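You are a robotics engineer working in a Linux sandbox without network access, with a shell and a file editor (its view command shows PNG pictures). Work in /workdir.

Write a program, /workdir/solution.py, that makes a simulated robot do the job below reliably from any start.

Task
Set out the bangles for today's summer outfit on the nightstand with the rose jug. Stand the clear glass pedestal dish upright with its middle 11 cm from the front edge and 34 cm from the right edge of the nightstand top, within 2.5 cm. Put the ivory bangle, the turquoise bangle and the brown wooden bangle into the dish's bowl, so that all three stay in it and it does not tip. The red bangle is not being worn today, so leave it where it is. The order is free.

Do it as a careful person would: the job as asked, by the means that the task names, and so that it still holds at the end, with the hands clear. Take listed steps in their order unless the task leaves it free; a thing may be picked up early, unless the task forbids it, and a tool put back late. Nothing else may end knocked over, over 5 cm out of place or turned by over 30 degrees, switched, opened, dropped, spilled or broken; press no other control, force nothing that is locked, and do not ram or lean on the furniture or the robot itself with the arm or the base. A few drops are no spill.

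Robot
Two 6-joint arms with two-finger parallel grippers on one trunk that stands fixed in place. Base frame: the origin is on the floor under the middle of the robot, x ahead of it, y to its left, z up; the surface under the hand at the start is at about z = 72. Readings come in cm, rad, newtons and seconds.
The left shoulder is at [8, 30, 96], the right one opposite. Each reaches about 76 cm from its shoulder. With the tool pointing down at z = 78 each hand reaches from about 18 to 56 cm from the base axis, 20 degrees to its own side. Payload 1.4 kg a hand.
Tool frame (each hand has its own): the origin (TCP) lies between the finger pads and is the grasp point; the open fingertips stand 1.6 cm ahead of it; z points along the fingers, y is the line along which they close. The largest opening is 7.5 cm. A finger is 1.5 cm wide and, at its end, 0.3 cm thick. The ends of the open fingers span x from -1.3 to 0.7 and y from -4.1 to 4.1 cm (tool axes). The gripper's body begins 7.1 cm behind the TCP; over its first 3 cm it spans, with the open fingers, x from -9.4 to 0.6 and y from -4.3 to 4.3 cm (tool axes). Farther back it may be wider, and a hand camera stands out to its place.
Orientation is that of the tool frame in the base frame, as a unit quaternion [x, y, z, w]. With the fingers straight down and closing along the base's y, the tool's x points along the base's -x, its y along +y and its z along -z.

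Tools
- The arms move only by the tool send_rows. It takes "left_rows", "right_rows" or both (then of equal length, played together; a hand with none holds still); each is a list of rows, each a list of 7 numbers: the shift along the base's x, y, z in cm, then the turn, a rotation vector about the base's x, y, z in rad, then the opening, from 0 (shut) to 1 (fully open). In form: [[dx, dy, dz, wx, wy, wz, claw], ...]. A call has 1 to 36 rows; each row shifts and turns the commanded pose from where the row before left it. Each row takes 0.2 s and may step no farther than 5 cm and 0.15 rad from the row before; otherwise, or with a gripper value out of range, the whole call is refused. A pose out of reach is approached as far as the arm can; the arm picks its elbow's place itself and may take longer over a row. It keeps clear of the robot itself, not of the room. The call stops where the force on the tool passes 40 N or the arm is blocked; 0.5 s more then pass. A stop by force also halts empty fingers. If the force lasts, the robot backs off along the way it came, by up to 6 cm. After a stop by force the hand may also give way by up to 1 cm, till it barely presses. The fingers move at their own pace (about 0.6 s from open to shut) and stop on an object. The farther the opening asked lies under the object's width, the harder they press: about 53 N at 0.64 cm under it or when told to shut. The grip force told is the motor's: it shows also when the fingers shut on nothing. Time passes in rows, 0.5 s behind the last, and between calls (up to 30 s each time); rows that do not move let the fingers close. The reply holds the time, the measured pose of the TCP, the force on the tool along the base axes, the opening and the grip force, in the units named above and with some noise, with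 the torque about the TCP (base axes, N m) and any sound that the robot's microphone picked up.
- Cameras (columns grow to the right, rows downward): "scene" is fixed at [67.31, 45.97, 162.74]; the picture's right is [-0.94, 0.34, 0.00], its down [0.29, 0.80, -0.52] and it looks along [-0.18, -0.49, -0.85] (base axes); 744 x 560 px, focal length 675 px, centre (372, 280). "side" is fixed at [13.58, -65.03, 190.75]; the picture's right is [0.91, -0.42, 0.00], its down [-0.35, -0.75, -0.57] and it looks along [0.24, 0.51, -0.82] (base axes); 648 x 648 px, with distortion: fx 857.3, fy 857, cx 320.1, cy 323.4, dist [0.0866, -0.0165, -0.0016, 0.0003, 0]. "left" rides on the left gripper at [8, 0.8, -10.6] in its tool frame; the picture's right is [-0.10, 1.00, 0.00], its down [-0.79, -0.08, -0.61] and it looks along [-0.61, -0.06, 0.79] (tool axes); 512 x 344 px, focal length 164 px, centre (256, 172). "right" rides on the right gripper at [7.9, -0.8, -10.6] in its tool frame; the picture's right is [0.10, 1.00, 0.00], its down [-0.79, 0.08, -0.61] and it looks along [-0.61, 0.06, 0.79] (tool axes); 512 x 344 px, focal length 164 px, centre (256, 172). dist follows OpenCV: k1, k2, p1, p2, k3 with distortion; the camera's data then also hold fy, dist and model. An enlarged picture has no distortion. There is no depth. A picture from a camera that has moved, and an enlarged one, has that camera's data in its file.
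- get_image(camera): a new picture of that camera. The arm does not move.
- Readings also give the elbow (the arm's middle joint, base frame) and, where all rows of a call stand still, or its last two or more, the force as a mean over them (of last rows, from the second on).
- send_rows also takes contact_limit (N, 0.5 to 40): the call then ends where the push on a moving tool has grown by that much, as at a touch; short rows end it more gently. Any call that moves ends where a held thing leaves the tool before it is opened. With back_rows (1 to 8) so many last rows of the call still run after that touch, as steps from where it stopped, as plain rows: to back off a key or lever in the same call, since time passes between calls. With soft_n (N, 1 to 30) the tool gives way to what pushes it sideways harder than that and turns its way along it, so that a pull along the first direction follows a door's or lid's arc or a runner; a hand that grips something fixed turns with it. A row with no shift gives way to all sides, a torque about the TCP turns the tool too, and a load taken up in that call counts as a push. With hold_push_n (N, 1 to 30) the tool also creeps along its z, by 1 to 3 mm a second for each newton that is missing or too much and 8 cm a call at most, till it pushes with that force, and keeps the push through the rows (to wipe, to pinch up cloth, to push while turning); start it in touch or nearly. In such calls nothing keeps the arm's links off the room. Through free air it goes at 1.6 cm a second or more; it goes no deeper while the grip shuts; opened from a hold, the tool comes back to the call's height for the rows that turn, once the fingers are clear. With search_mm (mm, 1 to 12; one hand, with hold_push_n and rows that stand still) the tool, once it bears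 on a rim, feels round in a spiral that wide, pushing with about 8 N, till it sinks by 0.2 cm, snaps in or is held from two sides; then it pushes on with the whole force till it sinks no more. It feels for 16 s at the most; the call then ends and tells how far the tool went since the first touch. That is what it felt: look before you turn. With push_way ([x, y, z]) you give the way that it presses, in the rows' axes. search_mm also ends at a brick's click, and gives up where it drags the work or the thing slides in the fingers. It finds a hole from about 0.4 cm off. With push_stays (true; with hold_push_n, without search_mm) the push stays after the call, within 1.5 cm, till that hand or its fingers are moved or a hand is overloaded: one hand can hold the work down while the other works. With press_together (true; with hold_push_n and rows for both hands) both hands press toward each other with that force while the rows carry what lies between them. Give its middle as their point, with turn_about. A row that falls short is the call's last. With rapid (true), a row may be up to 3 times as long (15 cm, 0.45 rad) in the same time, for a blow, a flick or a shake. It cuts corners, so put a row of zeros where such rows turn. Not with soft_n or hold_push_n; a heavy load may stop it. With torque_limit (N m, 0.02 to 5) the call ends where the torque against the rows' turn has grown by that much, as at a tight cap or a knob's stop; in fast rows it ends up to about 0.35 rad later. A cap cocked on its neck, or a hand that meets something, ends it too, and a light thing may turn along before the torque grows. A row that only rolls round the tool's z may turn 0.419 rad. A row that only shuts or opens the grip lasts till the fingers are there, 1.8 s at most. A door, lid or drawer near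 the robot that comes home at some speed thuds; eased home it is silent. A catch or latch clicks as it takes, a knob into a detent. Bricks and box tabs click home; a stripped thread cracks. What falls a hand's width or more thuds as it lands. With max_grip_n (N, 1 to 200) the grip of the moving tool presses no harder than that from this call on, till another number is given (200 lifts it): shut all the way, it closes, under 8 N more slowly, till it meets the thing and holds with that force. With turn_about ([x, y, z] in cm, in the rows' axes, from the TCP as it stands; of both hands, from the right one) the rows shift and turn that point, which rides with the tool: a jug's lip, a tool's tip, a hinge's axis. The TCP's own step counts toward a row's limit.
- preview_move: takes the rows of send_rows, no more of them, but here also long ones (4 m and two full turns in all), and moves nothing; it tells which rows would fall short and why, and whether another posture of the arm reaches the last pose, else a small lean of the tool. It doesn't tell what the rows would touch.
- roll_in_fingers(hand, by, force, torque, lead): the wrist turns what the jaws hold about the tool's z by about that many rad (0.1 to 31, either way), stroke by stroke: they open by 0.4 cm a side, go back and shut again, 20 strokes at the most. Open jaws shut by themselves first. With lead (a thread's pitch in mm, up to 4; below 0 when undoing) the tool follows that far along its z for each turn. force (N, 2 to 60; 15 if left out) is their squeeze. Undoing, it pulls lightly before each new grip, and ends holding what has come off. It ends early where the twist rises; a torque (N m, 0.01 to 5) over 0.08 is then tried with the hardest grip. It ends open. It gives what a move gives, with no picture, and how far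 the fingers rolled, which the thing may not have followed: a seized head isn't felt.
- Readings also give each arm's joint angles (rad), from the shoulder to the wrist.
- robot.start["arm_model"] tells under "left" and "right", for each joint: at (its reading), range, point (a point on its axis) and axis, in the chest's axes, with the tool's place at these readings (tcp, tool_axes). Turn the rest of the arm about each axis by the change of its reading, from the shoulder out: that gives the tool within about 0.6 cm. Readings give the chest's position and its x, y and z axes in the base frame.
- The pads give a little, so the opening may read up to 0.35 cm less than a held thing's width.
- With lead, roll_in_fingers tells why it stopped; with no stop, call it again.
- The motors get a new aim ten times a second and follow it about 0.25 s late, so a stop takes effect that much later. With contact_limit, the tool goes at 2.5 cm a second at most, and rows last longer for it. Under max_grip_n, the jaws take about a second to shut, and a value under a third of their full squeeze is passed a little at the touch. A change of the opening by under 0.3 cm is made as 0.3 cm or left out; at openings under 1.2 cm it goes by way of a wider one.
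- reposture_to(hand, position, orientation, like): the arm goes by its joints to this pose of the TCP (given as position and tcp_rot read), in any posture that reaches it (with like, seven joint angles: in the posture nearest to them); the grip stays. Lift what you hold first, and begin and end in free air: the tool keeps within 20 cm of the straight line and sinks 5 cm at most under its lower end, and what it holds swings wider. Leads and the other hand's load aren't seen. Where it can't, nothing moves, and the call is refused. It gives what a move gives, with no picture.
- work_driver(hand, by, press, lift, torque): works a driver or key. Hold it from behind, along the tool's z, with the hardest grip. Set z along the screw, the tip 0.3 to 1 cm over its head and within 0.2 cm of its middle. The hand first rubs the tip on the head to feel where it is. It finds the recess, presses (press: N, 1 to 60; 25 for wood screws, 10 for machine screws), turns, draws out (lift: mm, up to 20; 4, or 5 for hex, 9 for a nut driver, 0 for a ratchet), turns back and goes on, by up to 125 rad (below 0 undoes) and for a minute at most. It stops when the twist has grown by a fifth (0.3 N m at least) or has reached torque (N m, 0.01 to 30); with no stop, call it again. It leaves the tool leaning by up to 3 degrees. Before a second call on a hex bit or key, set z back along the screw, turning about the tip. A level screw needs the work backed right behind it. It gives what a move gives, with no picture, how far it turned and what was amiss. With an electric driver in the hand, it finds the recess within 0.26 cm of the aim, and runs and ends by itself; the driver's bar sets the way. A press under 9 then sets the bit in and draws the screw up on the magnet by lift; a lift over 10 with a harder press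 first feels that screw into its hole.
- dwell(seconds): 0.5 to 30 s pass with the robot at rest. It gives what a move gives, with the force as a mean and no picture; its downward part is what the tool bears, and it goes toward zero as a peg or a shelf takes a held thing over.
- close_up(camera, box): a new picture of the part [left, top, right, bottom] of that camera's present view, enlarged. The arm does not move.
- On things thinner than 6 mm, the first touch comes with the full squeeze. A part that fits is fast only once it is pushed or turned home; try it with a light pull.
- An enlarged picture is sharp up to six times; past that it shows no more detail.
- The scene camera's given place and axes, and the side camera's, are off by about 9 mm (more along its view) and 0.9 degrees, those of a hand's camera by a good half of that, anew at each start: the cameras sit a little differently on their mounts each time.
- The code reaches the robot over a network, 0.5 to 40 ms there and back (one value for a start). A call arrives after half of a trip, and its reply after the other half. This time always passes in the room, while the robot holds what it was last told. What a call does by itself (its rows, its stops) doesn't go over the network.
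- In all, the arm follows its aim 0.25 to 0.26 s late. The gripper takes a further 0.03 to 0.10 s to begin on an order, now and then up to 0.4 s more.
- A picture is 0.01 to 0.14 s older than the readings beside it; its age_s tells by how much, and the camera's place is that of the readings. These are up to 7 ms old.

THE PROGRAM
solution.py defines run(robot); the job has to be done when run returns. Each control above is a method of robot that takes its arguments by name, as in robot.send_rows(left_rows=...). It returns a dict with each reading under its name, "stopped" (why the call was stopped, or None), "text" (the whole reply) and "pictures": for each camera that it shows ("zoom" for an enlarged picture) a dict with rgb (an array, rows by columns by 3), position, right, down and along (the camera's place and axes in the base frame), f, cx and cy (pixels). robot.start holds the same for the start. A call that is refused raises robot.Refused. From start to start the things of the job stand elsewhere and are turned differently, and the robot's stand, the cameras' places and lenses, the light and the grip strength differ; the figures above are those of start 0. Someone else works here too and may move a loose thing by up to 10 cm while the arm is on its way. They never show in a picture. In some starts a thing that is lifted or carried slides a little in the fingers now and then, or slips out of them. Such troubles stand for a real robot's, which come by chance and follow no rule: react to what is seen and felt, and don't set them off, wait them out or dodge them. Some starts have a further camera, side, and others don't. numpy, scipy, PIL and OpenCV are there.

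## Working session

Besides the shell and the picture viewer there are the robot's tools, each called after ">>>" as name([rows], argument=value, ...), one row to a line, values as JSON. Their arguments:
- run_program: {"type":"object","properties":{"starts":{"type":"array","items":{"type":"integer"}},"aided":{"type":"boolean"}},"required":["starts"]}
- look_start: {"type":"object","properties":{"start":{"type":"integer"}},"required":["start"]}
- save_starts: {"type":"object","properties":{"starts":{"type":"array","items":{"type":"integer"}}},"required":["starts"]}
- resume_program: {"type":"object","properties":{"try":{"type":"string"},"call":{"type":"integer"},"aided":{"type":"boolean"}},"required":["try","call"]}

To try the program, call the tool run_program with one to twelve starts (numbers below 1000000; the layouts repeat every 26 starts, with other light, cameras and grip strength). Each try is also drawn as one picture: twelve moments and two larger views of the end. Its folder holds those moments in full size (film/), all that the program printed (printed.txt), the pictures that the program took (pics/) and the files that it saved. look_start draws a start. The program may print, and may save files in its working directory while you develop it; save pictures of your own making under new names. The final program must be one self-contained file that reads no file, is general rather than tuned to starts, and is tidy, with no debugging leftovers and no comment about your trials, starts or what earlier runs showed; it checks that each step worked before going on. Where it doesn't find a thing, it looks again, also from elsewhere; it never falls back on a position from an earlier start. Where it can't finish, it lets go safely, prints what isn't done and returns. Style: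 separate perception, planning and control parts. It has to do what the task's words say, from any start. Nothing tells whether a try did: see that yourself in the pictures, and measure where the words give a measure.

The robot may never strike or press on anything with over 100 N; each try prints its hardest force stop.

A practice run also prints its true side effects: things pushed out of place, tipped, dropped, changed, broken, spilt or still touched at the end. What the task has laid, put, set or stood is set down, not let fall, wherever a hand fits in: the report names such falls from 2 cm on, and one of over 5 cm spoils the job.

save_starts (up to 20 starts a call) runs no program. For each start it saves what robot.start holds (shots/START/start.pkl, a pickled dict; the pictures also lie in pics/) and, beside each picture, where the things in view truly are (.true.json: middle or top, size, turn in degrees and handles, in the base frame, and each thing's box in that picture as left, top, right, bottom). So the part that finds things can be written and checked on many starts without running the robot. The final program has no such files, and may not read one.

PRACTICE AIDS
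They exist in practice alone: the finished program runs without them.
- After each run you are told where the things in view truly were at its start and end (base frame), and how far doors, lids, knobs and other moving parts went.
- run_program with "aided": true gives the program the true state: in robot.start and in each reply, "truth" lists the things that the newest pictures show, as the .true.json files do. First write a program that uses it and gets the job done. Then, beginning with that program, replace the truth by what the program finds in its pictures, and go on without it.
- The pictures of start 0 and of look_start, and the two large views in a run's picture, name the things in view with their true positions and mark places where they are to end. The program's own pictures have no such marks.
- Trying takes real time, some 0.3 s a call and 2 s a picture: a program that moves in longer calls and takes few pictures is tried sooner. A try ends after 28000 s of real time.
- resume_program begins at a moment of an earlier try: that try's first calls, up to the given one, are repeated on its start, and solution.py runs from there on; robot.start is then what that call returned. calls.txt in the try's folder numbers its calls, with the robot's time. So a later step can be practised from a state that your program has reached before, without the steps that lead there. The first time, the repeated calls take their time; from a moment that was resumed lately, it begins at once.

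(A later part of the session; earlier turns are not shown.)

>>> run_program(starts=[324,325,326,328,329,330,332,333,334,335,336,337])

```text
start 324: the program ran to its end; ended at 251 s after 293 calls; force stops 0; side effects: none; picture: runs/037_start324/film.png
truly, at the start (base frame, cm): glass pedestal dish middle [68.0, -1.5, 78.4], turned -90.0 degrees; right nightstand top top [45.0, 4.5, 72.0], turned -90.0 degrees; ivory bangle middle [39.0, -10.4, 72.5], turned 166.0 degrees; glass compote top [68.0, -1.5, 80.9], turned -90.0 degrees; turquoise bangle middle [46.0, 14.0, 72.5], turned 149.0 degrees; wooden bangle middle [46.2, 26.7, 72.5], turned -42.0 degrees; red bangle middle [42.0, -23.0, 72.6], turned -90.0 degrees; dried petal ball middle [64.5, -20.5, 84.8], turned -90.0 degrees; lace doily middle [60.5, -20.5, 72.0], its own corners [[55.0, -10.2, 72.1], [50.2, -26.0, 72.1], [70.8, -26.0, 72.1], [70.9, -15.0, 72.1]], 100% lying open; rose jug middle [65.1, -22.1, 79.0], turned -70.0 degrees; right bedside lamp middle [62.8, 25.9, 89.4], turned -90.0 degrees; white octagonal photo frame middle [61.6, 8.4, 81.5], turned -93.0 degrees; right lamp switch middle [69.2, 21.4, 77.1], turned to 12.0 degrees (shut -12.0, open 12.0); right felt-lined drawer middle [53.3, 4.5, 64.1], slid to 0.0 (shut 0.0, open 27.0)
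truly, at the end (base frame, cm): glass pedestal dish middle [47.4, 2.0, 78.4], turned -72.0 degrees; right nightstand top top [45.0, 4.5, 72.0], turned -90.0 degrees; ivory bangle middle [47.3, 1.9, 83.1], turned 151.0 degrees; glass compote top [47.4, 2.0, 80.9], turned -72.0 degrees; turquoise bangle middle [47.3, 1.9, 84.1], turned 142.0 degrees; wooden bangle middle [47.3, 2.0, 85.1], turned -74.0 degrees; red bangle middle [42.0, -23.0, 72.6], turned -90.0 degrees; dried petal ball middle [64.5, -20.5, 84.8], turned -90.0 degrees; right bedside lamp middle [62.8, 25.9, 89.4], turned -90.0 degrees; white octagonal photo frame middle [61.6, 8.4, 81.5], turned -93.0 degrees; rose jug middle [65.1, -22.1, 79.0], turned -70.0 degrees; lace doily middle [60.5, -20.5, 72.0], its own corners [[55.0, -10.2, 72.1], [50.2, -26.0, 72.1], [70.8, -26.0, 72.1], [70.9, -15.0, 72.1]], 100% lying open; right lamp switch middle [69.2, 21.4, 77.1], turned to 12.0 degrees (shut -12.0, open 12.0); right felt-lined drawer middle [53.3, 4.5, 64.1], slid to 0.0 (shut 0.0, open 27.0)
truly, parts that move: right lamp switch turns from -12 (shut) to 12 (open) degrees: 12 at the start, 12 to 12 on the way, 12 at the end; right felt-lined drawer slides from 0 (shut) to 270 (open) mm: 0 at the start, 0 to 0 on the way, 0 at the end; right pull-out tray slides from 0 (shut) to 260 (open) mm: 0 at the start, 0 to 0 on the way, 0 at the end; upper right bedside drawer slides from 0 (shut) to 300 (open) mm: 0 at the start, 0 to 0 on the way, 0 at the end
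Done.

start 325: the program ran to its end; ended at 255 s after 303 calls; force stops 0; side effects: none; picture: runs/037_start325/film.png
truly, at the start (base frame, cm): glass pedestal dish middle [68.0, -1.5, 78.4], turned -90.0 degrees; right nightstand top top [45.0, 4.5, 72.0], turned -90.0 degrees; ivory bangle middle [40.8, -9.8, 72.5], turned -88.0 degrees; glass compote top [68.0, -1.5, 80.9], turned -90.0 degrees; turquoise bangle middle [41.8, 14.1, 72.5], turned -102.0 degrees; wooden bangle middle [39.9, 25.8, 72.5], turned -149.0 degrees; red bangle middle [42.0, -23.0, 72.6], turned -90.0 degrees; dried petal ball middle [64.5, -20.5, 84.8], turned -90.0 degrees; lace doily middle [60.5, -20.5, 72.0], its own corners [[55.0, -10.2, 72.1], [50.2, -26.0, 72.1], [70.8, -26.0, 72.1], [70.9, -15.0, 72.1]], 100% lying open; rose jug middle [65.1, -22.1, 79.0], turned -70.0 degrees; right bedside lamp middle [62.8, 25.9, 89.4], turned -90.0 degrees; white octagonal photo frame middle [61.6, 8.4, 81.5], turned -93.0 degrees; right lamp switch middle [69.2, 21.4, 77.1], turned to 12.0 degrees (shut -12.0, open 12.0); right felt-lined drawer middle [53.3, 4.5, 64.1], slid to 0.0 (shut 0.0, open 27.0)
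truly, at the end (base frame, cm): glass pedestal dish middle [47.3, 2.1, 78.4], turned -71.0 degrees; right nightstand top top [45.0, 4.5, 72.0], turned -90.0 degrees; ivory bangle middle [47.3, 2.1, 83.1], turned -83.0 degrees; glass compote top [47.3, 2.1, 80.9], turned -71.0 degrees; turquoise bangle middle [47.2, 2.1, 84.1], turned -109.0 degrees; wooden bangle middle [47.3, 2.2, 85.1], turned -173.0 degrees; red bangle middle [42.0, -23.0, 72.6], turned -90.0 degrees; dried petal ball middle [64.5, -20.5, 84.8], turned -90.0 degrees; right bedside lamp middle [62.8, 25.9, 89.4], turned -90.0 degrees; white octagonal photo frame middle [61.6, 8.4, 81.5], turned -93.0 degrees; rose jug middle [65.1, -22.1, 79.0], turned -70.0 degrees; lace doily middle [60.5, -20.5, 72.0], its own corners [[55.0, -10.2, 72.1], [50.2, -26.0, 72.1], [70.8, -26.0, 72.1], [70.9, -15.0, 72.1]], 100% lying open; right lamp switch middle [69.2, 21.4, 77.1], turned to 12.0 degrees (shut -12.0, open 12.0)
truly, parts that move: right lamp switch turns from -12 (shut) to 12 (open) degrees: 12 at the start, 12 to 12 on the way, 12 at the end; right felt-lined drawer slides from 0 (shut) to 270 (open) mm: 0 at the start, 0 to 0 on the way, 0 at the end; right pull-out tray slides from 0 (shut) to 260 (open) mm: 0 at the start, 0 to 0 on the way, 0 at the end; upper right bedside drawer slides from 0 (shut) to 300 (open) mm: 0 at the start, 0 to 0 on the way, 0 at the end
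Done.

start 326: the program ran to its end; ended at 291 s after 351 calls; force stops 0; side effects: none; picture: runs/037_start326/film.png
truly, at the start (base frame, cm): glass pedestal dish middle [63.0, -6.5, 78.4], turned -90.0 degrees; right nightstand top top [40.0, -0.5, 72.0], turned -90.0 degrees; ivory bangle middle [35.9, -16.4, 72.5], turned -34.0 degrees; glass compote top [63.0, -6.5, 80.9], turned -90.0 degrees; turquoise bangle middle [35.2, 12.0, 72.5], turned 115.0 degrees; wooden bangle middle [38.7, 26.0, 72.5], turned 50.0 degrees; red bangle middle [37.0, -28.0, 72.6], turned -90.0 degrees; dried petal ball middle [59.5, -25.5, 84.8], turned -90.0 degrees; rose jug middle [60.1, -27.1, 79.0], turned -70.0 degrees; lace doily middle [55.5, -25.5, 72.0], its own corners [[50.0, -15.2, 72.1], [45.2, -31.0, 72.1], [65.8, -31.0, 72.1], [65.9, -20.0, 72.1]], 100% lying open; right bedside lamp middle [57.8, 20.9, 89.4], turned -90.0 degrees; white octagonal photo frame middle [56.6, 3.4, 81.5], turned -93.0 degrees; right lamp switch middle [64.2, 16.4, 77.1], turned to 12.0 degrees (shut -12.0, open 12.0); right felt-lined drawer middle [48.3, -0.5, 64.1], slid to 0.0 (shut 0.0, open 27.0); right pull-out tray middle [52.8, -0.5, 58.3], slid to 0.0 (shut 0.0, open 26.0)
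truly, at the end (base frame, cm): glass pedestal dish middle [42.4, -3.0, 78.4], turned -56.0 degrees; right nightstand top top [40.0, -0.5, 72.0], turned -90.0 degrees; ivory bangle middle [42.3, -2.9, 83.1], turned -44.0 degrees; glass compote top [42.4, -3.0, 80.9], turned -56.0 degrees; turquoise bangle middle [42.2, -3.1, 84.1], turned 106.0 degrees; wooden bangle middle [42.4, -3.1, 85.1], turned 16.0 degrees; red bangle middle [37.0, -28.0, 72.6], turned -90.0 degrees; dried petal ball middle [59.5, -25.5, 84.8], turned -90.0 degrees; right bedside lamp middle [57.8, 20.9, 89.4], turned -90.0 degrees; rose jug middle [60.1, -27.1, 79.0], turned -70.0 degrees; white octagonal photo frame middle [56.6, 3.4, 81.5], turned -93.0 degrees; lace doily middle [55.5, -25.5, 72.0], its own corners [[50.0, -15.2, 72.1], [45.2, -31.0, 72.1], [65.8, -31.0, 72.1], [65.9, -20.0, 72.1]], 100% lying open; right lamp switch middle [64.2, 16.4, 77.1], turned to 12.0 degrees (shut -12.0, open 12.0)
truly, parts that move: right lamp switch turns from -12 (shut) to 12 (open) degrees: 12 at the start, 12 to 12 on the way, 12 at the end; right felt-lined drawer slides from 0 (shut) to 270 (open) mm: 0 at the start, 0 to 0 on the way, 0 at the end; right pull-out tray slides from 0 (shut) to 260 (open) mm: 0 at the start, 0 to 0 on the way, 0 at the end; upper right bedside drawer slides from 0 (shut) to 300 (open) mm: 0 at the start, 0 to 0 on the way, 0 at the end
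Trouble: the dish slides in the fingers
Done.

start 328: the program ran to its end; ended at 261 s after 308 calls; force stops 0; side effects: none; picture: runs/037_start328/film.png
truly, at the start (base frame, cm): glass pedestal dish middle [63.0, -1.5, 78.4], turned -90.0 degrees; right nightstand top top [40.0, 4.5, 72.0], turned -90.0 degrees; ivory bangle middle [35.8, -12.3, 72.5], turned 87.0 degrees; glass compote top [63.0, -1.5, 80.9], turned -90.0 degrees; turquoise bangle middle [36.5, 12.2, 72.5], turned -177.0 degrees; wooden bangle middle [37.3, 24.0, 72.5], turned -58.0 degrees; red bangle middle [37.0, -23.0, 72.6], turned -90.0 degrees; dried petal ball middle [59.5, -20.5, 84.8], turned -90.0 degrees; rose jug middle [60.1, -22.1, 79.0], turned -70.0 degrees; lace doily middle [55.5, -20.5, 72.0], its own corners [[50.0, -10.2, 72.1], [45.2, -26.0, 72.1], [65.8, -26.0, 72.1], [65.9, -15.0, 72.1]], 100% lying open; right bedside lamp middle [57.8, 25.9, 89.4], turned -90.0 degrees; white octagonal photo frame middle [56.6, 8.4, 81.5], turned -93.0 degrees; right lamp switch middle [64.2, 21.4, 77.1], turned to 12.0 degrees (shut -12.0, open 12.0); right felt-lined drawer middle [48.3, 4.5, 64.1], slid to 0.0 (shut 0.0, open 27.0)
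truly, at the end (base frame, cm): glass pedestal dish middle [42.6, 2.2, 78.4], turned -59.0 degrees; right nightstand top top [40.0, 4.5, 72.0], turned -90.0 degrees; ivory bangle middle [42.7, 2.1, 83.1], turned 100.0 degrees; glass compote top [42.6, 2.2, 80.9], turned -59.0 degrees; turquoise bangle middle [42.4, 2.4, 84.0], turned 175.0 degrees; wooden bangle middle [42.5, 2.2, 85.1], turned -83.0 degrees; red bangle middle [37.0, -23.0, 72.6], turned -90.0 degrees; dried petal ball middle [59.5, -20.5, 84.8], turned -90.0 degrees; right bedside lamp middle [57.8, 25.9, 89.4], turned -90.0 degrees; white octagonal photo frame middle [56.6, 8.4, 81.5], turned -93.0 degrees; rose jug middle [60.1, -22.1, 79.0], turned -70.0 degrees; lace doily middle [55.5, -20.5, 72.0], its own corners [[50.0, -10.2, 72.1], [45.2, -26.0, 72.1], [65.8, -26.0, 72.1], [65.9, -15.0, 72.1]], 100% lying open; right lamp switch middle [64.2, 21.4, 77.1], turned to 12.0 degrees (shut -12.0, open 12.0); right felt-lined drawer middle [48.3, 4.5, 64.1], slid to 0.0 (shut 0.0, open 27.0)
truly, parts that move: right lamp switch turns from -12 (shut) to 12 (open) degrees: 12 at the start, 12 to 12 on the way, 12 at the end; right felt-lined drawer slides from 0 (shut) to 270 (open) mm: 0 at the start, 0 to 0 on the way, 0 at the end; right pull-out tray slides from 0 (shut) to 260 (open) mm: 0 at the start, 0 to 0 on the way, 0 at the end; upper right bedside drawer slides from 0 (shut) to 300 (open) mm: 0 at the start, 0 to 0 on the way, 0 at the end
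Done.

start 329: the program ran to its end; ended at 269 s after 297 calls; force stops 0; side effects: none; picture: runs/037_start329/film.png
truly, at the start (base frame, cm): glass pedestal dish middle [73.0, -1.5, 78.4], turned -90.0 degrees; right nightstand top top [50.0, 4.5, 72.0], turned -90.0 degrees; ivory bangle middle [44.0, -12.8, 72.5], turned 84.0 degrees; glass compote top [73.0, -1.5, 80.9], turned -90.0 degrees; turquoise bangle middle [52.1, 14.6, 72.5], turned 178.0 degrees; wooden bangle middle [45.6, 26.4, 72.5], turned -127.0 degrees; red bangle middle [47.0, -23.0, 72.6], turned -90.0 degrees; right bedside lamp middle [67.8, 25.9, 89.4], turned -90.0 degrees; dried petal ball middle [69.5, -20.5, 84.8], turned -90.0 degrees; lace doily middle [65.5, -20.5, 72.0], its own corners [[60.0, -10.2, 72.1], [55.2, -26.0, 72.1], [75.8, -26.0, 72.1], [75.9, -15.0, 72.1]], 100% lying open; rose jug middle [70.1, -22.1, 79.0], turned -70.0 degrees; white octagonal photo frame middle [66.6, 8.4, 81.5], turned -93.0 degrees; right lamp switch middle [74.2, 21.4, 77.1], turned to 12.0 degrees (shut -12.0, open 12.0); right felt-lined drawer middle [58.3, 4.5, 64.1], slid to 0.0 (shut 0.0, open 27.0)
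truly, at the end (base frame, cm): glass pedestal dish middle [52.3, 2.1, 78.4], turned -71.0 degrees; right nightstand top top [50.0, 4.5, 72.0], turned -90.0 degrees; ivory bangle middle [52.3, 2.0, 83.1], turned 105.0 degrees; glass compote top [52.3, 2.1, 80.9], turned -71.0 degrees; turquoise bangle middle [51.9, 2.0, 84.1], turned 149.0 degrees; wooden bangle middle [52.0, 2.2, 85.1], turned -155.0 degrees; red bangle middle [47.0, -23.0, 72.6], turned -90.0 degrees; dried petal ball middle [69.5, -20.5, 84.8], turned -90.0 degrees; right bedside lamp middle [67.8, 25.9, 89.4], turned -90.0 degrees; white octagonal photo frame middle [66.6, 8.4, 81.5], turned -93.0 degrees; rose jug middle [70.1, -22.1, 79.0], turned -70.0 degrees; lace doily middle [65.5, -20.5, 72.0], its own corners [[60.0, -10.2, 72.1], [55.2, -26.0, 72.1], [75.8, -26.0, 72.1], [75.9, -15.0, 72.1]], 100% lying open
truly, parts that move: right lamp switch turns from -12 (shut) to 12 (open) degrees: 12 at the start, 12 to 12 on the way, 12 at the end; right felt-lined drawer slides from 0 (shut) to 270 (open) mm: 0 at the start, 0 to 0 on the way, 0 at the end; right pull-out tray slides from 0 (shut) to 260 (open) mm: 0 at the start, 0 to 0 on the way, 0 at the end; upper right bedside drawer slides from 0 (shut) to 300 (open) mm: 0 at the start, 0 to 0 on the way, 0 at the end
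Done.

start 330: the program ran to its end; ended at 257 s after 303 calls; force stops 0; side effects: none; picture: runs/037_start330/film.png
truly, at the start (base frame, cm): glass pedestal dish middle [68.0, -1.5, 78.4], turned -90.0 degrees; right nightstand top top [45.0, 4.5, 72.0], turned -90.0 degrees; ivory bangle middle [43.6, -12.4, 72.5], turned 81.0 degrees; glass compote top [68.0, -1.5, 80.9], turned -90.0 degrees; turquoise bangle middle [40.4, 12.5, 72.5], turned 96.0 degrees; wooden bangle middle [45.5, 38.1, 72.5], turned -178.0 degrees; red bangle middle [42.0, -23.0, 72.6], turned -90.0 degrees; dried petal ball middle [64.5, -20.5, 84.8], turned -90.0 degrees; lace doily middle [60.5, -20.5, 72.0], its own corners [[55.0, -10.2, 72.1], [50.2, -26.0, 72.1], [70.8, -26.0, 72.1], [70.9, -15.0, 72.1]], 100% lying open; rose jug middle [65.1, -22.1, 79.0], turned -70.0 degrees; right bedside lamp middle [62.8, 25.9, 89.4], turned -90.0 degrees; white octagonal photo frame middle [61.6, 8.4, 81.5], turned -93.0 degrees; right lamp switch middle [69.2, 21.4, 77.1], turned to 12.0 degrees (shut -12.0, open 12.0); right felt-lined drawer middle [53.3, 4.5, 64.1], slid to 0.0 (shut 0.0, open 27.0)
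truly, at the end (base frame, cm): glass pedestal dish middle [47.6, 2.3, 78.4], turned -69.0 degrees; right nightstand top top [45.0, 4.5, 72.0], turned -90.0 degrees; ivory bangle middle [47.9, 2.3, 83.1], turned 74.0 degrees; glass compote top [47.6, 2.3, 80.9], turned -69.0 degrees; turquoise bangle middle [47.3, 2.1, 84.0], turned 69.0 degrees; wooden bangle middle [47.6, 2.2, 85.1], turned 140.0 degrees; red bangle middle [42.0, -23.0, 72.6], turned -90.0 degrees; dried petal ball middle [64.5, -20.5, 84.8], turned -90.0 degrees; right bedside lamp middle [62.8, 25.9, 89.4], turned -90.0 degrees; white octagonal photo frame middle [61.6, 8.4, 81.5], turned -93.0 degrees; rose jug middle [65.1, -22.1, 79.0], turned -70.0 degrees; lace doily middle [60.5, -20.5, 72.0], its own corners [[55.0, -10.2, 72.1], [50.2, -26.0, 72.1], [70.8, -26.0, 72.1], [70.9, -15.0, 72.1]], 100% lying open; right lamp switch middle [69.2, 21.4, 77.1], turned to 12.0 degrees (shut -12.0, open 12.0); right felt-lined drawer middle [53.3, 4.5, 64.1], slid to 0.0 (shut 0.0, open 27.0)
truly, parts that move: right lamp switch turns from -12 (shut) to 12 (open) degrees: 12 at the start, 12 to 12 on the way, 12 at the end; right felt-lined drawer slides from 0 (shut) to 270 (open) mm: 0 at the start, 0 to 0 on the way, 0 at the end; right pull-out tray slides from 0 (shut) to 260 (open) mm: 0 at the start, 0 to 0 on the way, 0 at the end; upper right bedside drawer slides from 0 (shut) to 300 (open) mm: 0 at the start, 0 to 0 on the way, 0 at the end
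Done.

start 332: the program ran to its end; ended at 320 s after 357 calls; force stops 0; side effects: none; picture: runs/037_start332/film.png
truly, at the start (base frame, cm): glass pedestal dish middle [73.0, -11.5, 78.4], turned -90.0 degrees; right nightstand top top [50.0, -5.5, 72.0], turned -90.0 degrees; ivory bangle middle [44.1, -21.5, 72.5], turned 84.0 degrees; glass compote top [73.0, -11.5, 80.9], turned -90.0 degrees; turquoise bangle middle [45.8, 7.7, 72.5], turned -103.0 degrees; wooden bangle middle [47.4, 24.2, 72.5], turned -2.0 degrees; red bangle middle [47.0, -33.0, 72.6], turned -90.0 degrees; dried petal ball middle [69.5, -30.5, 84.8], turned -90.0 degrees; lace doily middle [65.5, -30.5, 72.0], its own corners [[60.0, -20.2, 72.1], [55.2, -36.0, 72.1], [75.8, -36.0, 72.1], [75.9, -25.0, 72.1]], 100% lying open; rose jug middle [70.1, -32.1, 79.0], turned -70.0 degrees; right bedside lamp middle [67.8, 15.9, 89.4], turned -90.0 degrees; white octagonal photo frame middle [66.6, -1.6, 81.5], turned -93.0 degrees; right felt-lined drawer middle [58.3, -5.5, 64.1], slid to 0.0 (shut 0.0, open 27.0); right lamp switch middle [74.2, 11.4, 77.1], turned to 12.0 degrees (shut -12.0, open 12.0)
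truly, at the end (base frame, cm): glass pedestal dish middle [52.8, -8.0, 78.4], turned -72.0 degrees; right nightstand top top [50.0, -5.5, 72.0], turned -90.0 degrees; ivory bangle middle [52.7, -8.1, 83.1], turned 77.0 degrees; glass compote top [52.8, -8.0, 80.9], turned -72.0 degrees; turquoise bangle middle [53.0, -8.1, 84.1], turned -119.0 degrees; wooden bangle middle [52.7, -7.9, 85.1], turned -33.0 degrees; red bangle middle [47.0, -33.0, 72.6], turned -90.0 degrees; right bedside lamp middle [67.8, 15.9, 89.4], turned -90.0 degrees; dried petal ball middle [69.5, -30.5, 84.8], turned -90.0 degrees; white octagonal photo frame middle [66.6, -1.6, 81.5], turned -93.0 degrees; rose jug middle [70.1, -32.1, 79.0], turned -70.0 degrees; lace doily middle [65.5, -30.5, 72.0], its own corners [[60.0, -20.2, 72.1], [55.2, -36.0, 72.1], [75.8, -36.0, 72.1], [75.9, -25.0, 72.1]], 100% lying open
truly, parts that move: right felt-lined drawer slides from 0 (shut) to 270 (open) mm: 0 at the start, 0 to 0 on the way, 0 at the end; right lamp switch turns from -12 (shut) to 12 (open) degrees: 12 at the start, 12 to 12 on the way, 12 at the end; right pull-out tray slides from 0 (shut) to 260 (open) mm: 0 at the start, 0 to 0 on the way, 0 at the end; upper right bedside drawer slides from 0 (shut) to 300 (open) mm: 0 at the start, 0 to 0 on the way, 0 at the end
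Done.

start 333: the program ran to its end; ended at 246 s after 294 calls; force stops 0; side effects: none; picture: runs/037_start333/film.png
truly, at the start (base frame, cm): glass pedestal dish middle [68.0, -11.5, 78.4], turned -90.0 degrees; right nightstand top top [45.0, -5.5, 72.0], turned -90.0 degrees; ivory bangle middle [42.1, -20.1, 72.5], turned -166.0 degrees; glass compote top [68.0, -11.5, 80.9], turned -90.0 degrees; turquoise bangle middle [40.8, 4.0, 72.5], turned 146.0 degrees; wooden bangle middle [43.9, 17.9, 72.5], turned 135.0 degrees; red bangle middle [42.0, -33.0, 72.6], turned -90.0 degrees; dried petal ball middle [64.5, -30.5, 84.8], turned -90.0 degrees; lace doily middle [60.5, -30.5, 72.0], its own corners [[55.0, -20.2, 72.1], [50.2, -36.0, 72.1], [70.8, -36.0, 72.1], [70.9, -25.0, 72.1]], 100% lying open; rose jug middle [65.1, -32.1, 79.0], turned -70.0 degrees; right bedside lamp middle [62.8, 15.9, 89.4], turned -90.0 degrees; white octagonal photo frame middle [61.6, -1.6, 81.5], turned -93.0 degrees; right lamp switch middle [69.2, 11.4, 77.1], turned to 12.0 degrees (shut -12.0, open 12.0); right felt-lined drawer middle [53.3, -5.5, 64.1], slid to 0.0 (shut 0.0, open 27.0); right pull-out tray middle [57.8, -5.5, 58.3], slid to 0.0 (shut 0.0, open 26.0)
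truly, at the end (base frame, cm): glass pedestal dish middle [47.6, -8.0, 78.4], turned -67.0 degrees; right nightstand top top [45.0, -5.5, 72.0], turned -90.0 degrees; ivory bangle middle [47.6, -8.1, 83.1], turned -153.0 degrees; glass compote top [47.6, -8.0, 80.9], turned -67.0 degrees; turquoise bangle middle [47.8, -8.2, 84.1], turned 132.0 degrees; wooden bangle middle [47.6, -8.0, 85.1], turned 112.0 degrees; red bangle middle [42.0, -33.0, 72.6], turned -90.0 degrees; dried petal ball middle [64.5, -30.5, 84.8], turned -90.0 degrees; right bedside lamp middle [62.8, 15.9, 89.4], turned -90.0 degrees; rose jug middle [65.1, -32.1, 79.0], turned -70.0 degrees; white octagonal photo frame middle [61.6, -1.6, 81.5], turned -93.0 degrees; lace doily middle [60.5, -30.5, 72.0], its own corners [[55.0, -20.2, 72.1], [50.2, -36.0, 72.1], [70.8, -36.0, 72.1], [70.9, -25.0, 72.1]], 100% lying open; right lamp switch middle [69.2, 11.4, 77.1], turned to 12.0 degrees (shut -12.0, open 12.0); right felt-lined drawer middle [53.3, -5.5, 64.1], slid to 0.0 (shut 0.0, open 27.0)
truly, parts that move: right lamp switch turns from -12 (shut) to 12 (open) degrees: 12 at the start, 12 to 12 on the way, 12 at the end; right felt-lined drawer slides from 0 (shut) to 270 (open) mm: 0 at the start, 0 to 0 on the way, 0 at the end; right pull-out tray slides from 0 (shut) to 260 (open) mm: 0 at the start, 0 to 0 on the way, 0 at the end; upper right bedside drawer slides from 0 (shut) to 300 (open) mm: 0 at the start, 0 to 0 on the way, 0 at the end
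Done.

start 334: the program ran to its end; ended at 293 s after 348 calls; force stops 0; side effects: none; picture: runs/037_start334/film.png
truly, at the start (base frame, cm): glass pedestal dish middle [68.0, -6.5, 78.4], turned -90.0 degrees; right nightstand top top [45.0, -0.5, 72.0], turned -90.0 degrees; ivory bangle middle [41.9, -18.1, 72.5], turned -1.0 degrees; glass compote top [68.0, -6.5, 80.9], turned -90.0 degrees; turquoise bangle middle [41.4, 9.1, 72.5], turned -86.0 degrees; wooden bangle middle [42.0, 22.4, 72.5], turned -94.0 degrees; red bangle middle [42.0, -28.0, 72.6], turned -90.0 degrees; dried petal ball middle [64.5, -25.5, 84.8], turned -90.0 degrees; right bedside lamp middle [62.8, 20.9, 89.4], turned -90.0 degrees; lace doily middle [60.5, -25.5, 72.0], its own corners [[55.0, -15.2, 72.1], [50.2, -31.0, 72.1], [70.8, -31.0, 72.1], [70.9, -20.0, 72.1]], 100% lying open; rose jug middle [65.1, -27.1, 79.0], turned -70.0 degrees; white octagonal photo frame middle [61.6, 3.4, 81.5], turned -93.0 degrees; right lamp switch middle [69.2, 16.4, 77.1], turned to 12.0 degrees (shut -12.0, open 12.0)
truly, at the end (base frame, cm): glass pedestal dish middle [47.5, -3.1, 78.4], turned -62.0 degrees; right nightstand top top [45.0, -0.5, 72.0], turned -90.0 degrees; ivory bangle middle [47.4, -3.1, 83.1], turned -5.0 degrees; glass compote top [47.5, -3.1, 80.9], turned -62.0 degrees; turquoise bangle middle [47.2, -3.3, 84.1], turned -90.0 degrees; wooden bangle middle [47.3, -3.0, 85.1], turned -118.0 degrees; red bangle middle [42.0, -28.0, 72.6], turned -90.0 degrees; dried petal ball middle [64.5, -25.5, 84.8], turned -90.0 degrees; right bedside lamp middle [62.8, 20.9, 89.4], turned -90.0 degrees; rose jug middle [65.1, -27.1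, 79.0], turned -70.0 degrees; white octagonal photo frame middle [61.6, 3.4, 81.5], turned -93.0 degrees; lace doily middle [60.5, -25.5, 72.0], its own corners [[55.0, -15.2, 72.1], [50.2, -31.0, 72.1], [70.8, -31.0, 72.1], [70.9, -20.0, 72.1]], 100% lying open; right lamp switch middle [69.2, 16.4, 77.1], turned to 12.0 degrees (shut -12.0, open 12.0)
truly, parts that move: right lamp switch turns from -12 (shut) to 12 (open) degrees: 12 at the start, 12 to 12 on the way, 12 at the end; right felt-lined drawer slides from 0 (shut) to 270 (open) mm: 0 at the start, 0 to 0 on the way, 0 at the end; right pull-out tray slides from 0 (shut) to 260 (open) mm: 0 at the start, 0 to 0 on the way, 0 at the end; upper right bedside drawer slides from 0 (shut) to 300 (open) mm: 0 at the start, 0 to 0 on the way, 0 at the end
Trouble: the dish slides in the fingers
Done.

start 335: the program ran to its end; ended at 249 s after 298 calls; force stops 0; side effects: none; picture: runs/037_start335/film.png
truly, at the start (base frame, cm): glass pedestal dish middle [68.0, -6.5, 78.4], turned -90.0 degrees; right nightstand top top [45.0, -0.5, 72.0], turned -90.0 degrees; ivory bangle middle [40.4, -15.0, 72.5], turned -7.0 degrees; glass compote top [68.0, -6.5, 80.9], turned -90.0 degrees; turquoise bangle middle [42.6, 8.9, 72.5], turned 75.0 degrees; wooden bangle middle [45.8, 25.1, 72.5], turned 117.0 degrees; red bangle middle [42.0, -28.0, 72.6], turned -90.0 degrees; dried petal ball middle [64.5, -25.5, 84.8], turned -90.0 degrees; right bedside lamp middle [62.8, 20.9, 89.4], turned -90.0 degrees; lace doily middle [60.5, -25.5, 72.0], its own corners [[55.0, -15.2, 72.1], [50.2, -31.0, 72.1], [70.8, -31.0, 72.1], [70.9, -20.0, 72.1]], 100% lying open; rose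 jug middle [65.1, -27.1, 79.0], turned -70.0 degrees; white octagonal photo frame middle [61.6, 3.4, 81.5], turned -93.0 degrees; right lamp switch middle [69.2, 16.4, 77.1], turned to 12.0 degrees (shut -12.0, open 12.0); right felt-lined drawer middle [53.3, -0.5, 64.1], slid to 0.0 (shut 0.0, open 27.0)
truly, at the end (base frame, cm): glass pedestal dish middle [47.4, -2.9, 78.4], turned -73.0 degrees; right nightstand top top [45.0, -0.5, 72.0], turned -90.0 degrees; ivory bangle middle [47.2, -2.9, 83.1], turned 0.0 degrees; glass compote top [47.4, -2.9, 80.9], turned -73.0 degrees; turquoise bangle middle [47.2, -2.9, 84.1], turned 66.0 degrees; wooden bangle middle [47.3, -2.9, 85.1], turned 96.0 degrees; red bangle middle [42.0, -28.0, 72.6], turned -90.0 degrees; right bedside lamp middle [62.8, 20.9, 89.4], turned -90.0 degrees; dried petal ball middle [64.5, -25.5, 84.8], turned -90.0 degrees; white octagonal photo frame middle [61.6, 3.4, 81.5], turned -93.0 degrees; rose jug middle [65.1, -27.1, 79.0], turned -70.0 degrees; lace doily middle [60.5, -25.5, 72.0], its own corners [[55.0, -15.2, 72.1], [50.2, -31.0, 72.1], [70.8, -31.0, 72.1], [70.9, -20.0, 72.1]], 100% lying open; right lamp switch middle [69.2, 16.4, 77.1], turned to 12.0 degrees (shut -12.0, open 12.0)
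truly, parts that move: right lamp switch turns from -12 (shut) to 12 (open) degrees: 12 at the start, 12 to 12 on the way, 12 at the end; right felt-lined drawer slides from 0 (shut) to 270 (open) mm: 0 at the start, 0 to 0 on the way, 0 at the end; right pull-out tray slides from 0 (shut) to 260 (open) mm: 0 at the start, 0 to 0 on the way, 0 at the end; upper right bedside drawer slides from 0 (shut) to 300 (open) mm: 0 at the start, 0 to 0 on the way, 0 at the end
Done.

start 336: the program ran to its end; ended at 260 s after 297 calls; force stops 0; side effects: none; picture: runs/037_start336/film.png
truly, at the start (base frame, cm): glass pedestal dish middle [68.0, -6.5, 78.4], turned -90.0 degrees; right nightstand top top [45.0, -0.5, 72.0], turned -90.0 degrees; ivory bangle middle [39.6, -16.1, 72.5], turned 90.0 degrees; turquoise bangle middle [45.2, 12.6, 72.5], turned -106.0 degrees; wooden bangle middle [42.3, 29.0, 72.5], turned 44.0 degrees; red bangle middle [42.0, -28.0, 72.6], turned -90.0 degrees; dried petal ball middle [64.5, -25.5, 84.8], turned -90.0 degrees; right bedside lamp middle [62.8, 20.9, 89.4], turned -90.0 degrees; lace doily middle [60.5, -25.5, 72.0], its own corners [[55.0, -15.2, 72.1], [50.2, -31.0, 72.1], [70.8, -31.0, 72.1], [70.9, -20.0, 72.1]], 100% lying open; rose jug middle [65.1, -27.1, 79.0], turned -70.0 degrees; white octagonal photo frame middle [61.6, 3.4, 81.5], turned -93.0 degrees; right lamp switch middle [69.2, 16.4, 77.1], turned to 12.0 degrees (shut -12.0, open 12.0); right felt-lined drawer middle [53.3, -0.5, 64.1], slid to 0.0 (shut 0.0, open 27.0)
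truly, at the end (base frame, cm): glass pedestal dish middle [47.4, -2.9, 78.4], turned -73.0 degrees; right nightstand top top [45.0, -0.5, 72.0], turned -90.0 degrees; ivory bangle middle [47.3, -2.8, 83.1], turned 79.0 degrees; glass compote top [47.4, -2.9, 80.9], turned -73.0 degrees; turquoise bangle middle [47.3, -3.0, 84.1], turned -140.0 degrees; wooden bangle middle [47.5, -3.2, 85.0], turned 11.0 degrees; red bangle middle [42.0, -28.0, 72.6], turned -90.0 degrees; dried petal ball middle [64.5, -25.5, 84.8], turned -90.0 degrees; right bedside lamp middle [62.8, 20.9, 89.4], turned -90.0 degrees; white octagonal photo frame middle [61.6, 3.4, 81.5], turned -93.0 degrees; rose jug middle [65.1, -27.1, 79.0], turned -70.0 degrees; lace doily middle [60.5, -25.5, 72.0], its own corners [[55.0, -15.2, 72.1], [50.2, -31.0, 72.1], [70.8, -31.0, 72.1], [70.9, -20.0, 72.1]], 100% lying open; right lamp switch middle [69.2, 16.4, 77.1], turned to 12.0 degrees (shut -12.0, open 12.0)
truly, parts that move: right lamp switch turns from -12 (shut) to 12 (open) degrees: 12 at the start, 12 to 12 on the way, 12 at the end; right felt-lined drawer slides from 0 (shut) to 270 (open) mm: 0 at the start, 0 to 0 on the way, 0 at the end; right pull-out tray slides from 0 (shut) to 260 (open) mm: 0 at the start, 0 to 0 on the way, 0 at the end; upper right bedside drawer slides from 0 (shut) to 300 (open) mm: 0 at the start, 0 to 0 on the way, 0 at the end
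Done.

start 337: the program ran to its end; ended at 272 s after 304 calls; force stops 0; side effects: none; picture: runs/037_start337/film.png
truly, at the start (base frame, cm): glass pedestal dish middle [68.0, -6.5, 78.4], turned -90.0 degrees; right nightstand top top [45.0, -0.5, 72.0], turned -90.0 degrees; ivory bangle middle [38.5, -15.9, 72.5], turned -89.0 degrees; glass compote top [68.0, -6.5, 80.9], turned -90.0 degrees; turquoise bangle middle [40.3, 8.9, 72.5], turned 179.0 degrees; wooden bangle middle [41.1, 23.4, 72.5], turned 105.0 degrees; red bangle middle [42.0, -28.0, 72.6], turned -90.0 degrees; dried petal ball middle [64.5, -25.5, 84.8], turned -90.0 degrees; right bedside lamp middle [62.8, 20.9, 89.4], turned -90.0 degrees; lace doily middle [60.5, -25.5, 72.0], its own corners [[55.0, -15.2, 72.1], [50.2, -31.0, 72.1], [70.8, -31.0, 72.1], [70.9, -20.0, 72.1]], 100% lying open; rose jug middle [65.1, -27.1, 79.0], turned -70.0 degrees; white octagonal photo frame middle [61.6, 3.4, 81.5], turned -93.0 degrees; right lamp switch middle [69.2, 16.4, 77.1], turned to 12.0 degrees (shut -12.0, open 12.0); right felt-lined drawer middle [53.3, -0.5, 64.1], slid to 0.0 (shut 0.0, open 27.0)
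truly, at the end (base frame, cm): glass pedestal dish middle [47.6, -2.9, 78.4], turned -64.0 degrees; right nightstand top top [45.0, -0.5, 72.0], turned -90.0 degrees; ivory bangle middle [47.7, -2.9, 83.1], turned -102.0 degrees; glass compote top [47.6, -2.9, 80.9], turned -64.0 degrees; turquoise bangle middle [47.5, -3.3, 84.1], turned 163.0 degrees; wooden bangle middle [47.4, -2.7, 85.1], turned 78.0 degrees; red bangle middle [42.0, -28.0, 72.6], turned -90.0 degrees; dried petal ball middle [64.5, -25.5, 84.8], turned -90.0 degrees; right bedside lamp middle [62.8, 20.9, 89.4], turned -90.0 degrees; white octagonal photo frame middle [61.6, 3.4, 81.5], turned -93.0 degrees; rose jug middle [65.1, -27.1, 79.0], turned -70.0 degrees; lace doily middle [60.5, -25.5, 72.0], its own corners [[55.0, -15.2, 72.1], [50.2, -31.0, 72.1], [70.8, -31.0, 72.1], [70.9, -20.0, 72.1]], 100% lying open; right lamp switch middle [69.2, 16.4, 77.1], turned to 12.0 degrees (shut -12.0, open 12.0)
truly, parts that move: right lamp switch turns from -12 (shut) to 12 (open) degrees: 12 at the start, 12 to 12 on the way, 12 at the end; right felt-lined drawer slides from 0 (shut) to 270 (open) mm: 0 at the start, 0 to 0 on the way, 0 at the end; right pull-out tray slides from 0 (shut) to 260 (open) mm: 0 at the start, 0 to 0 on the way, 0 at the end; upper right bedside drawer slides from 0 (shut) to 300 (open) mm: 0 at the start, 0 to 0 on the way, 0 at the end
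Done.
```

View /workdir/runs/037_start332/film.png

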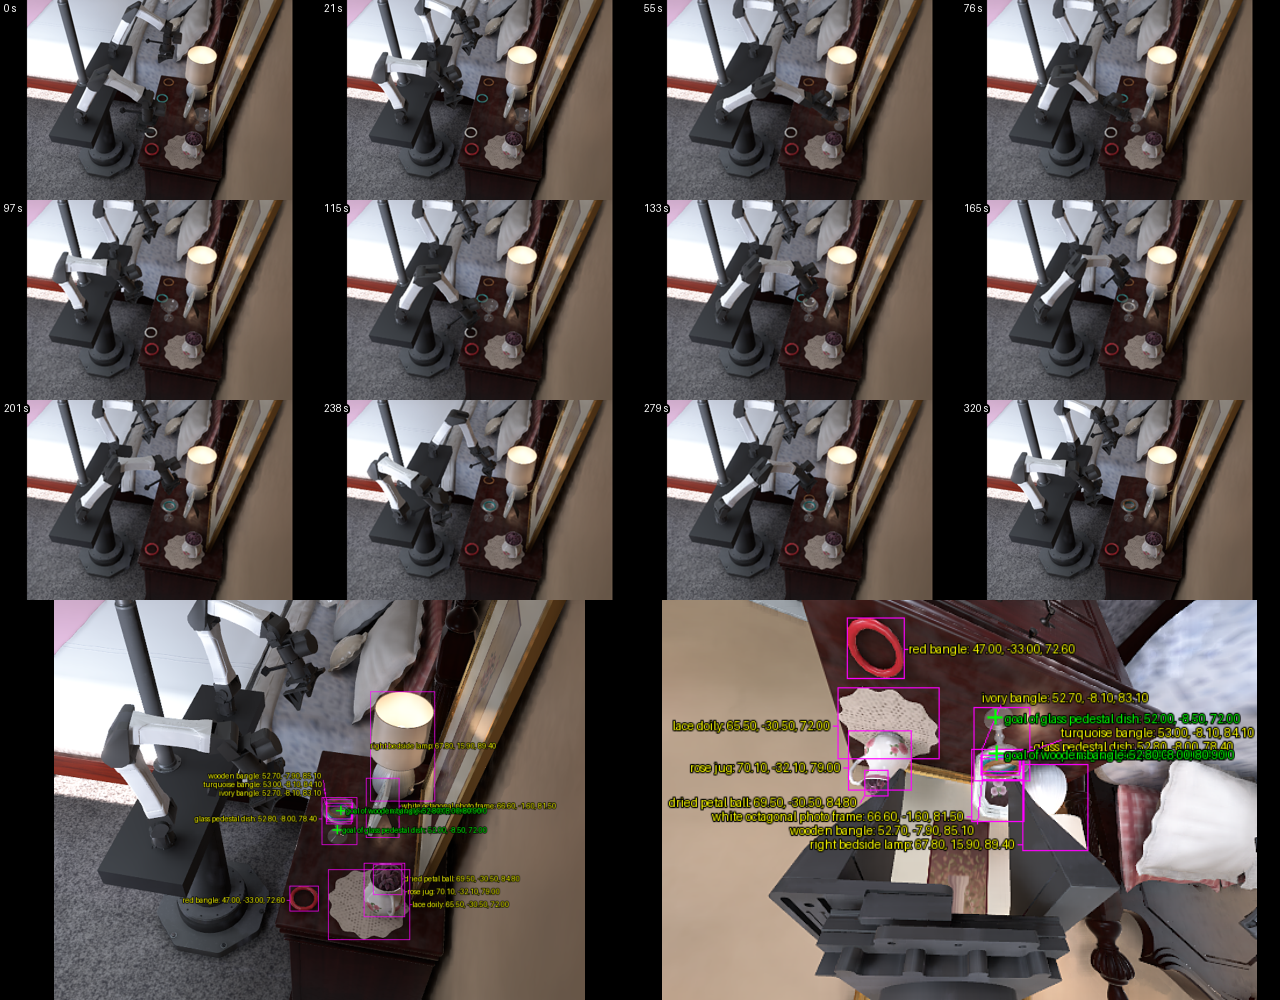

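```bash
cd /workdir; md5sum solution.py dev/fallback_v9.py; grep -n "^import\|^from" solution.py; grep -n -i "truth\|open(\|pickle\|trial\|debug\|print(" solution.py; awk 'length>120' solution.py; cat runs/03[67]_*/printed.txt | sort | uniq -c
```

```text
1519f2d9454093c0d0e2751d59d7e8fa  solution.py
1519f2d9454093c0d0e2751d59d7e8fa  dev/fallback_v9.py
7:from collections import Counter
8:from itertools import islice
10:import cv2
11:import numpy as np
12:from scipy import ndimage, sparse
13:from scipy.sparse.csgraph import dijkstra
14:from scipy.spatial import cKDTree
15:from scipy.spatial.transform import Rotation
1342:            print("Trouble:", trouble)
1359:    print("Not done: " + "; ".join(job.not_done()) if job.not_done() else "Done.")
     24 Done.
      1 Trouble: the dish has moved
      2 Trouble: the dish slides in the fingers
```

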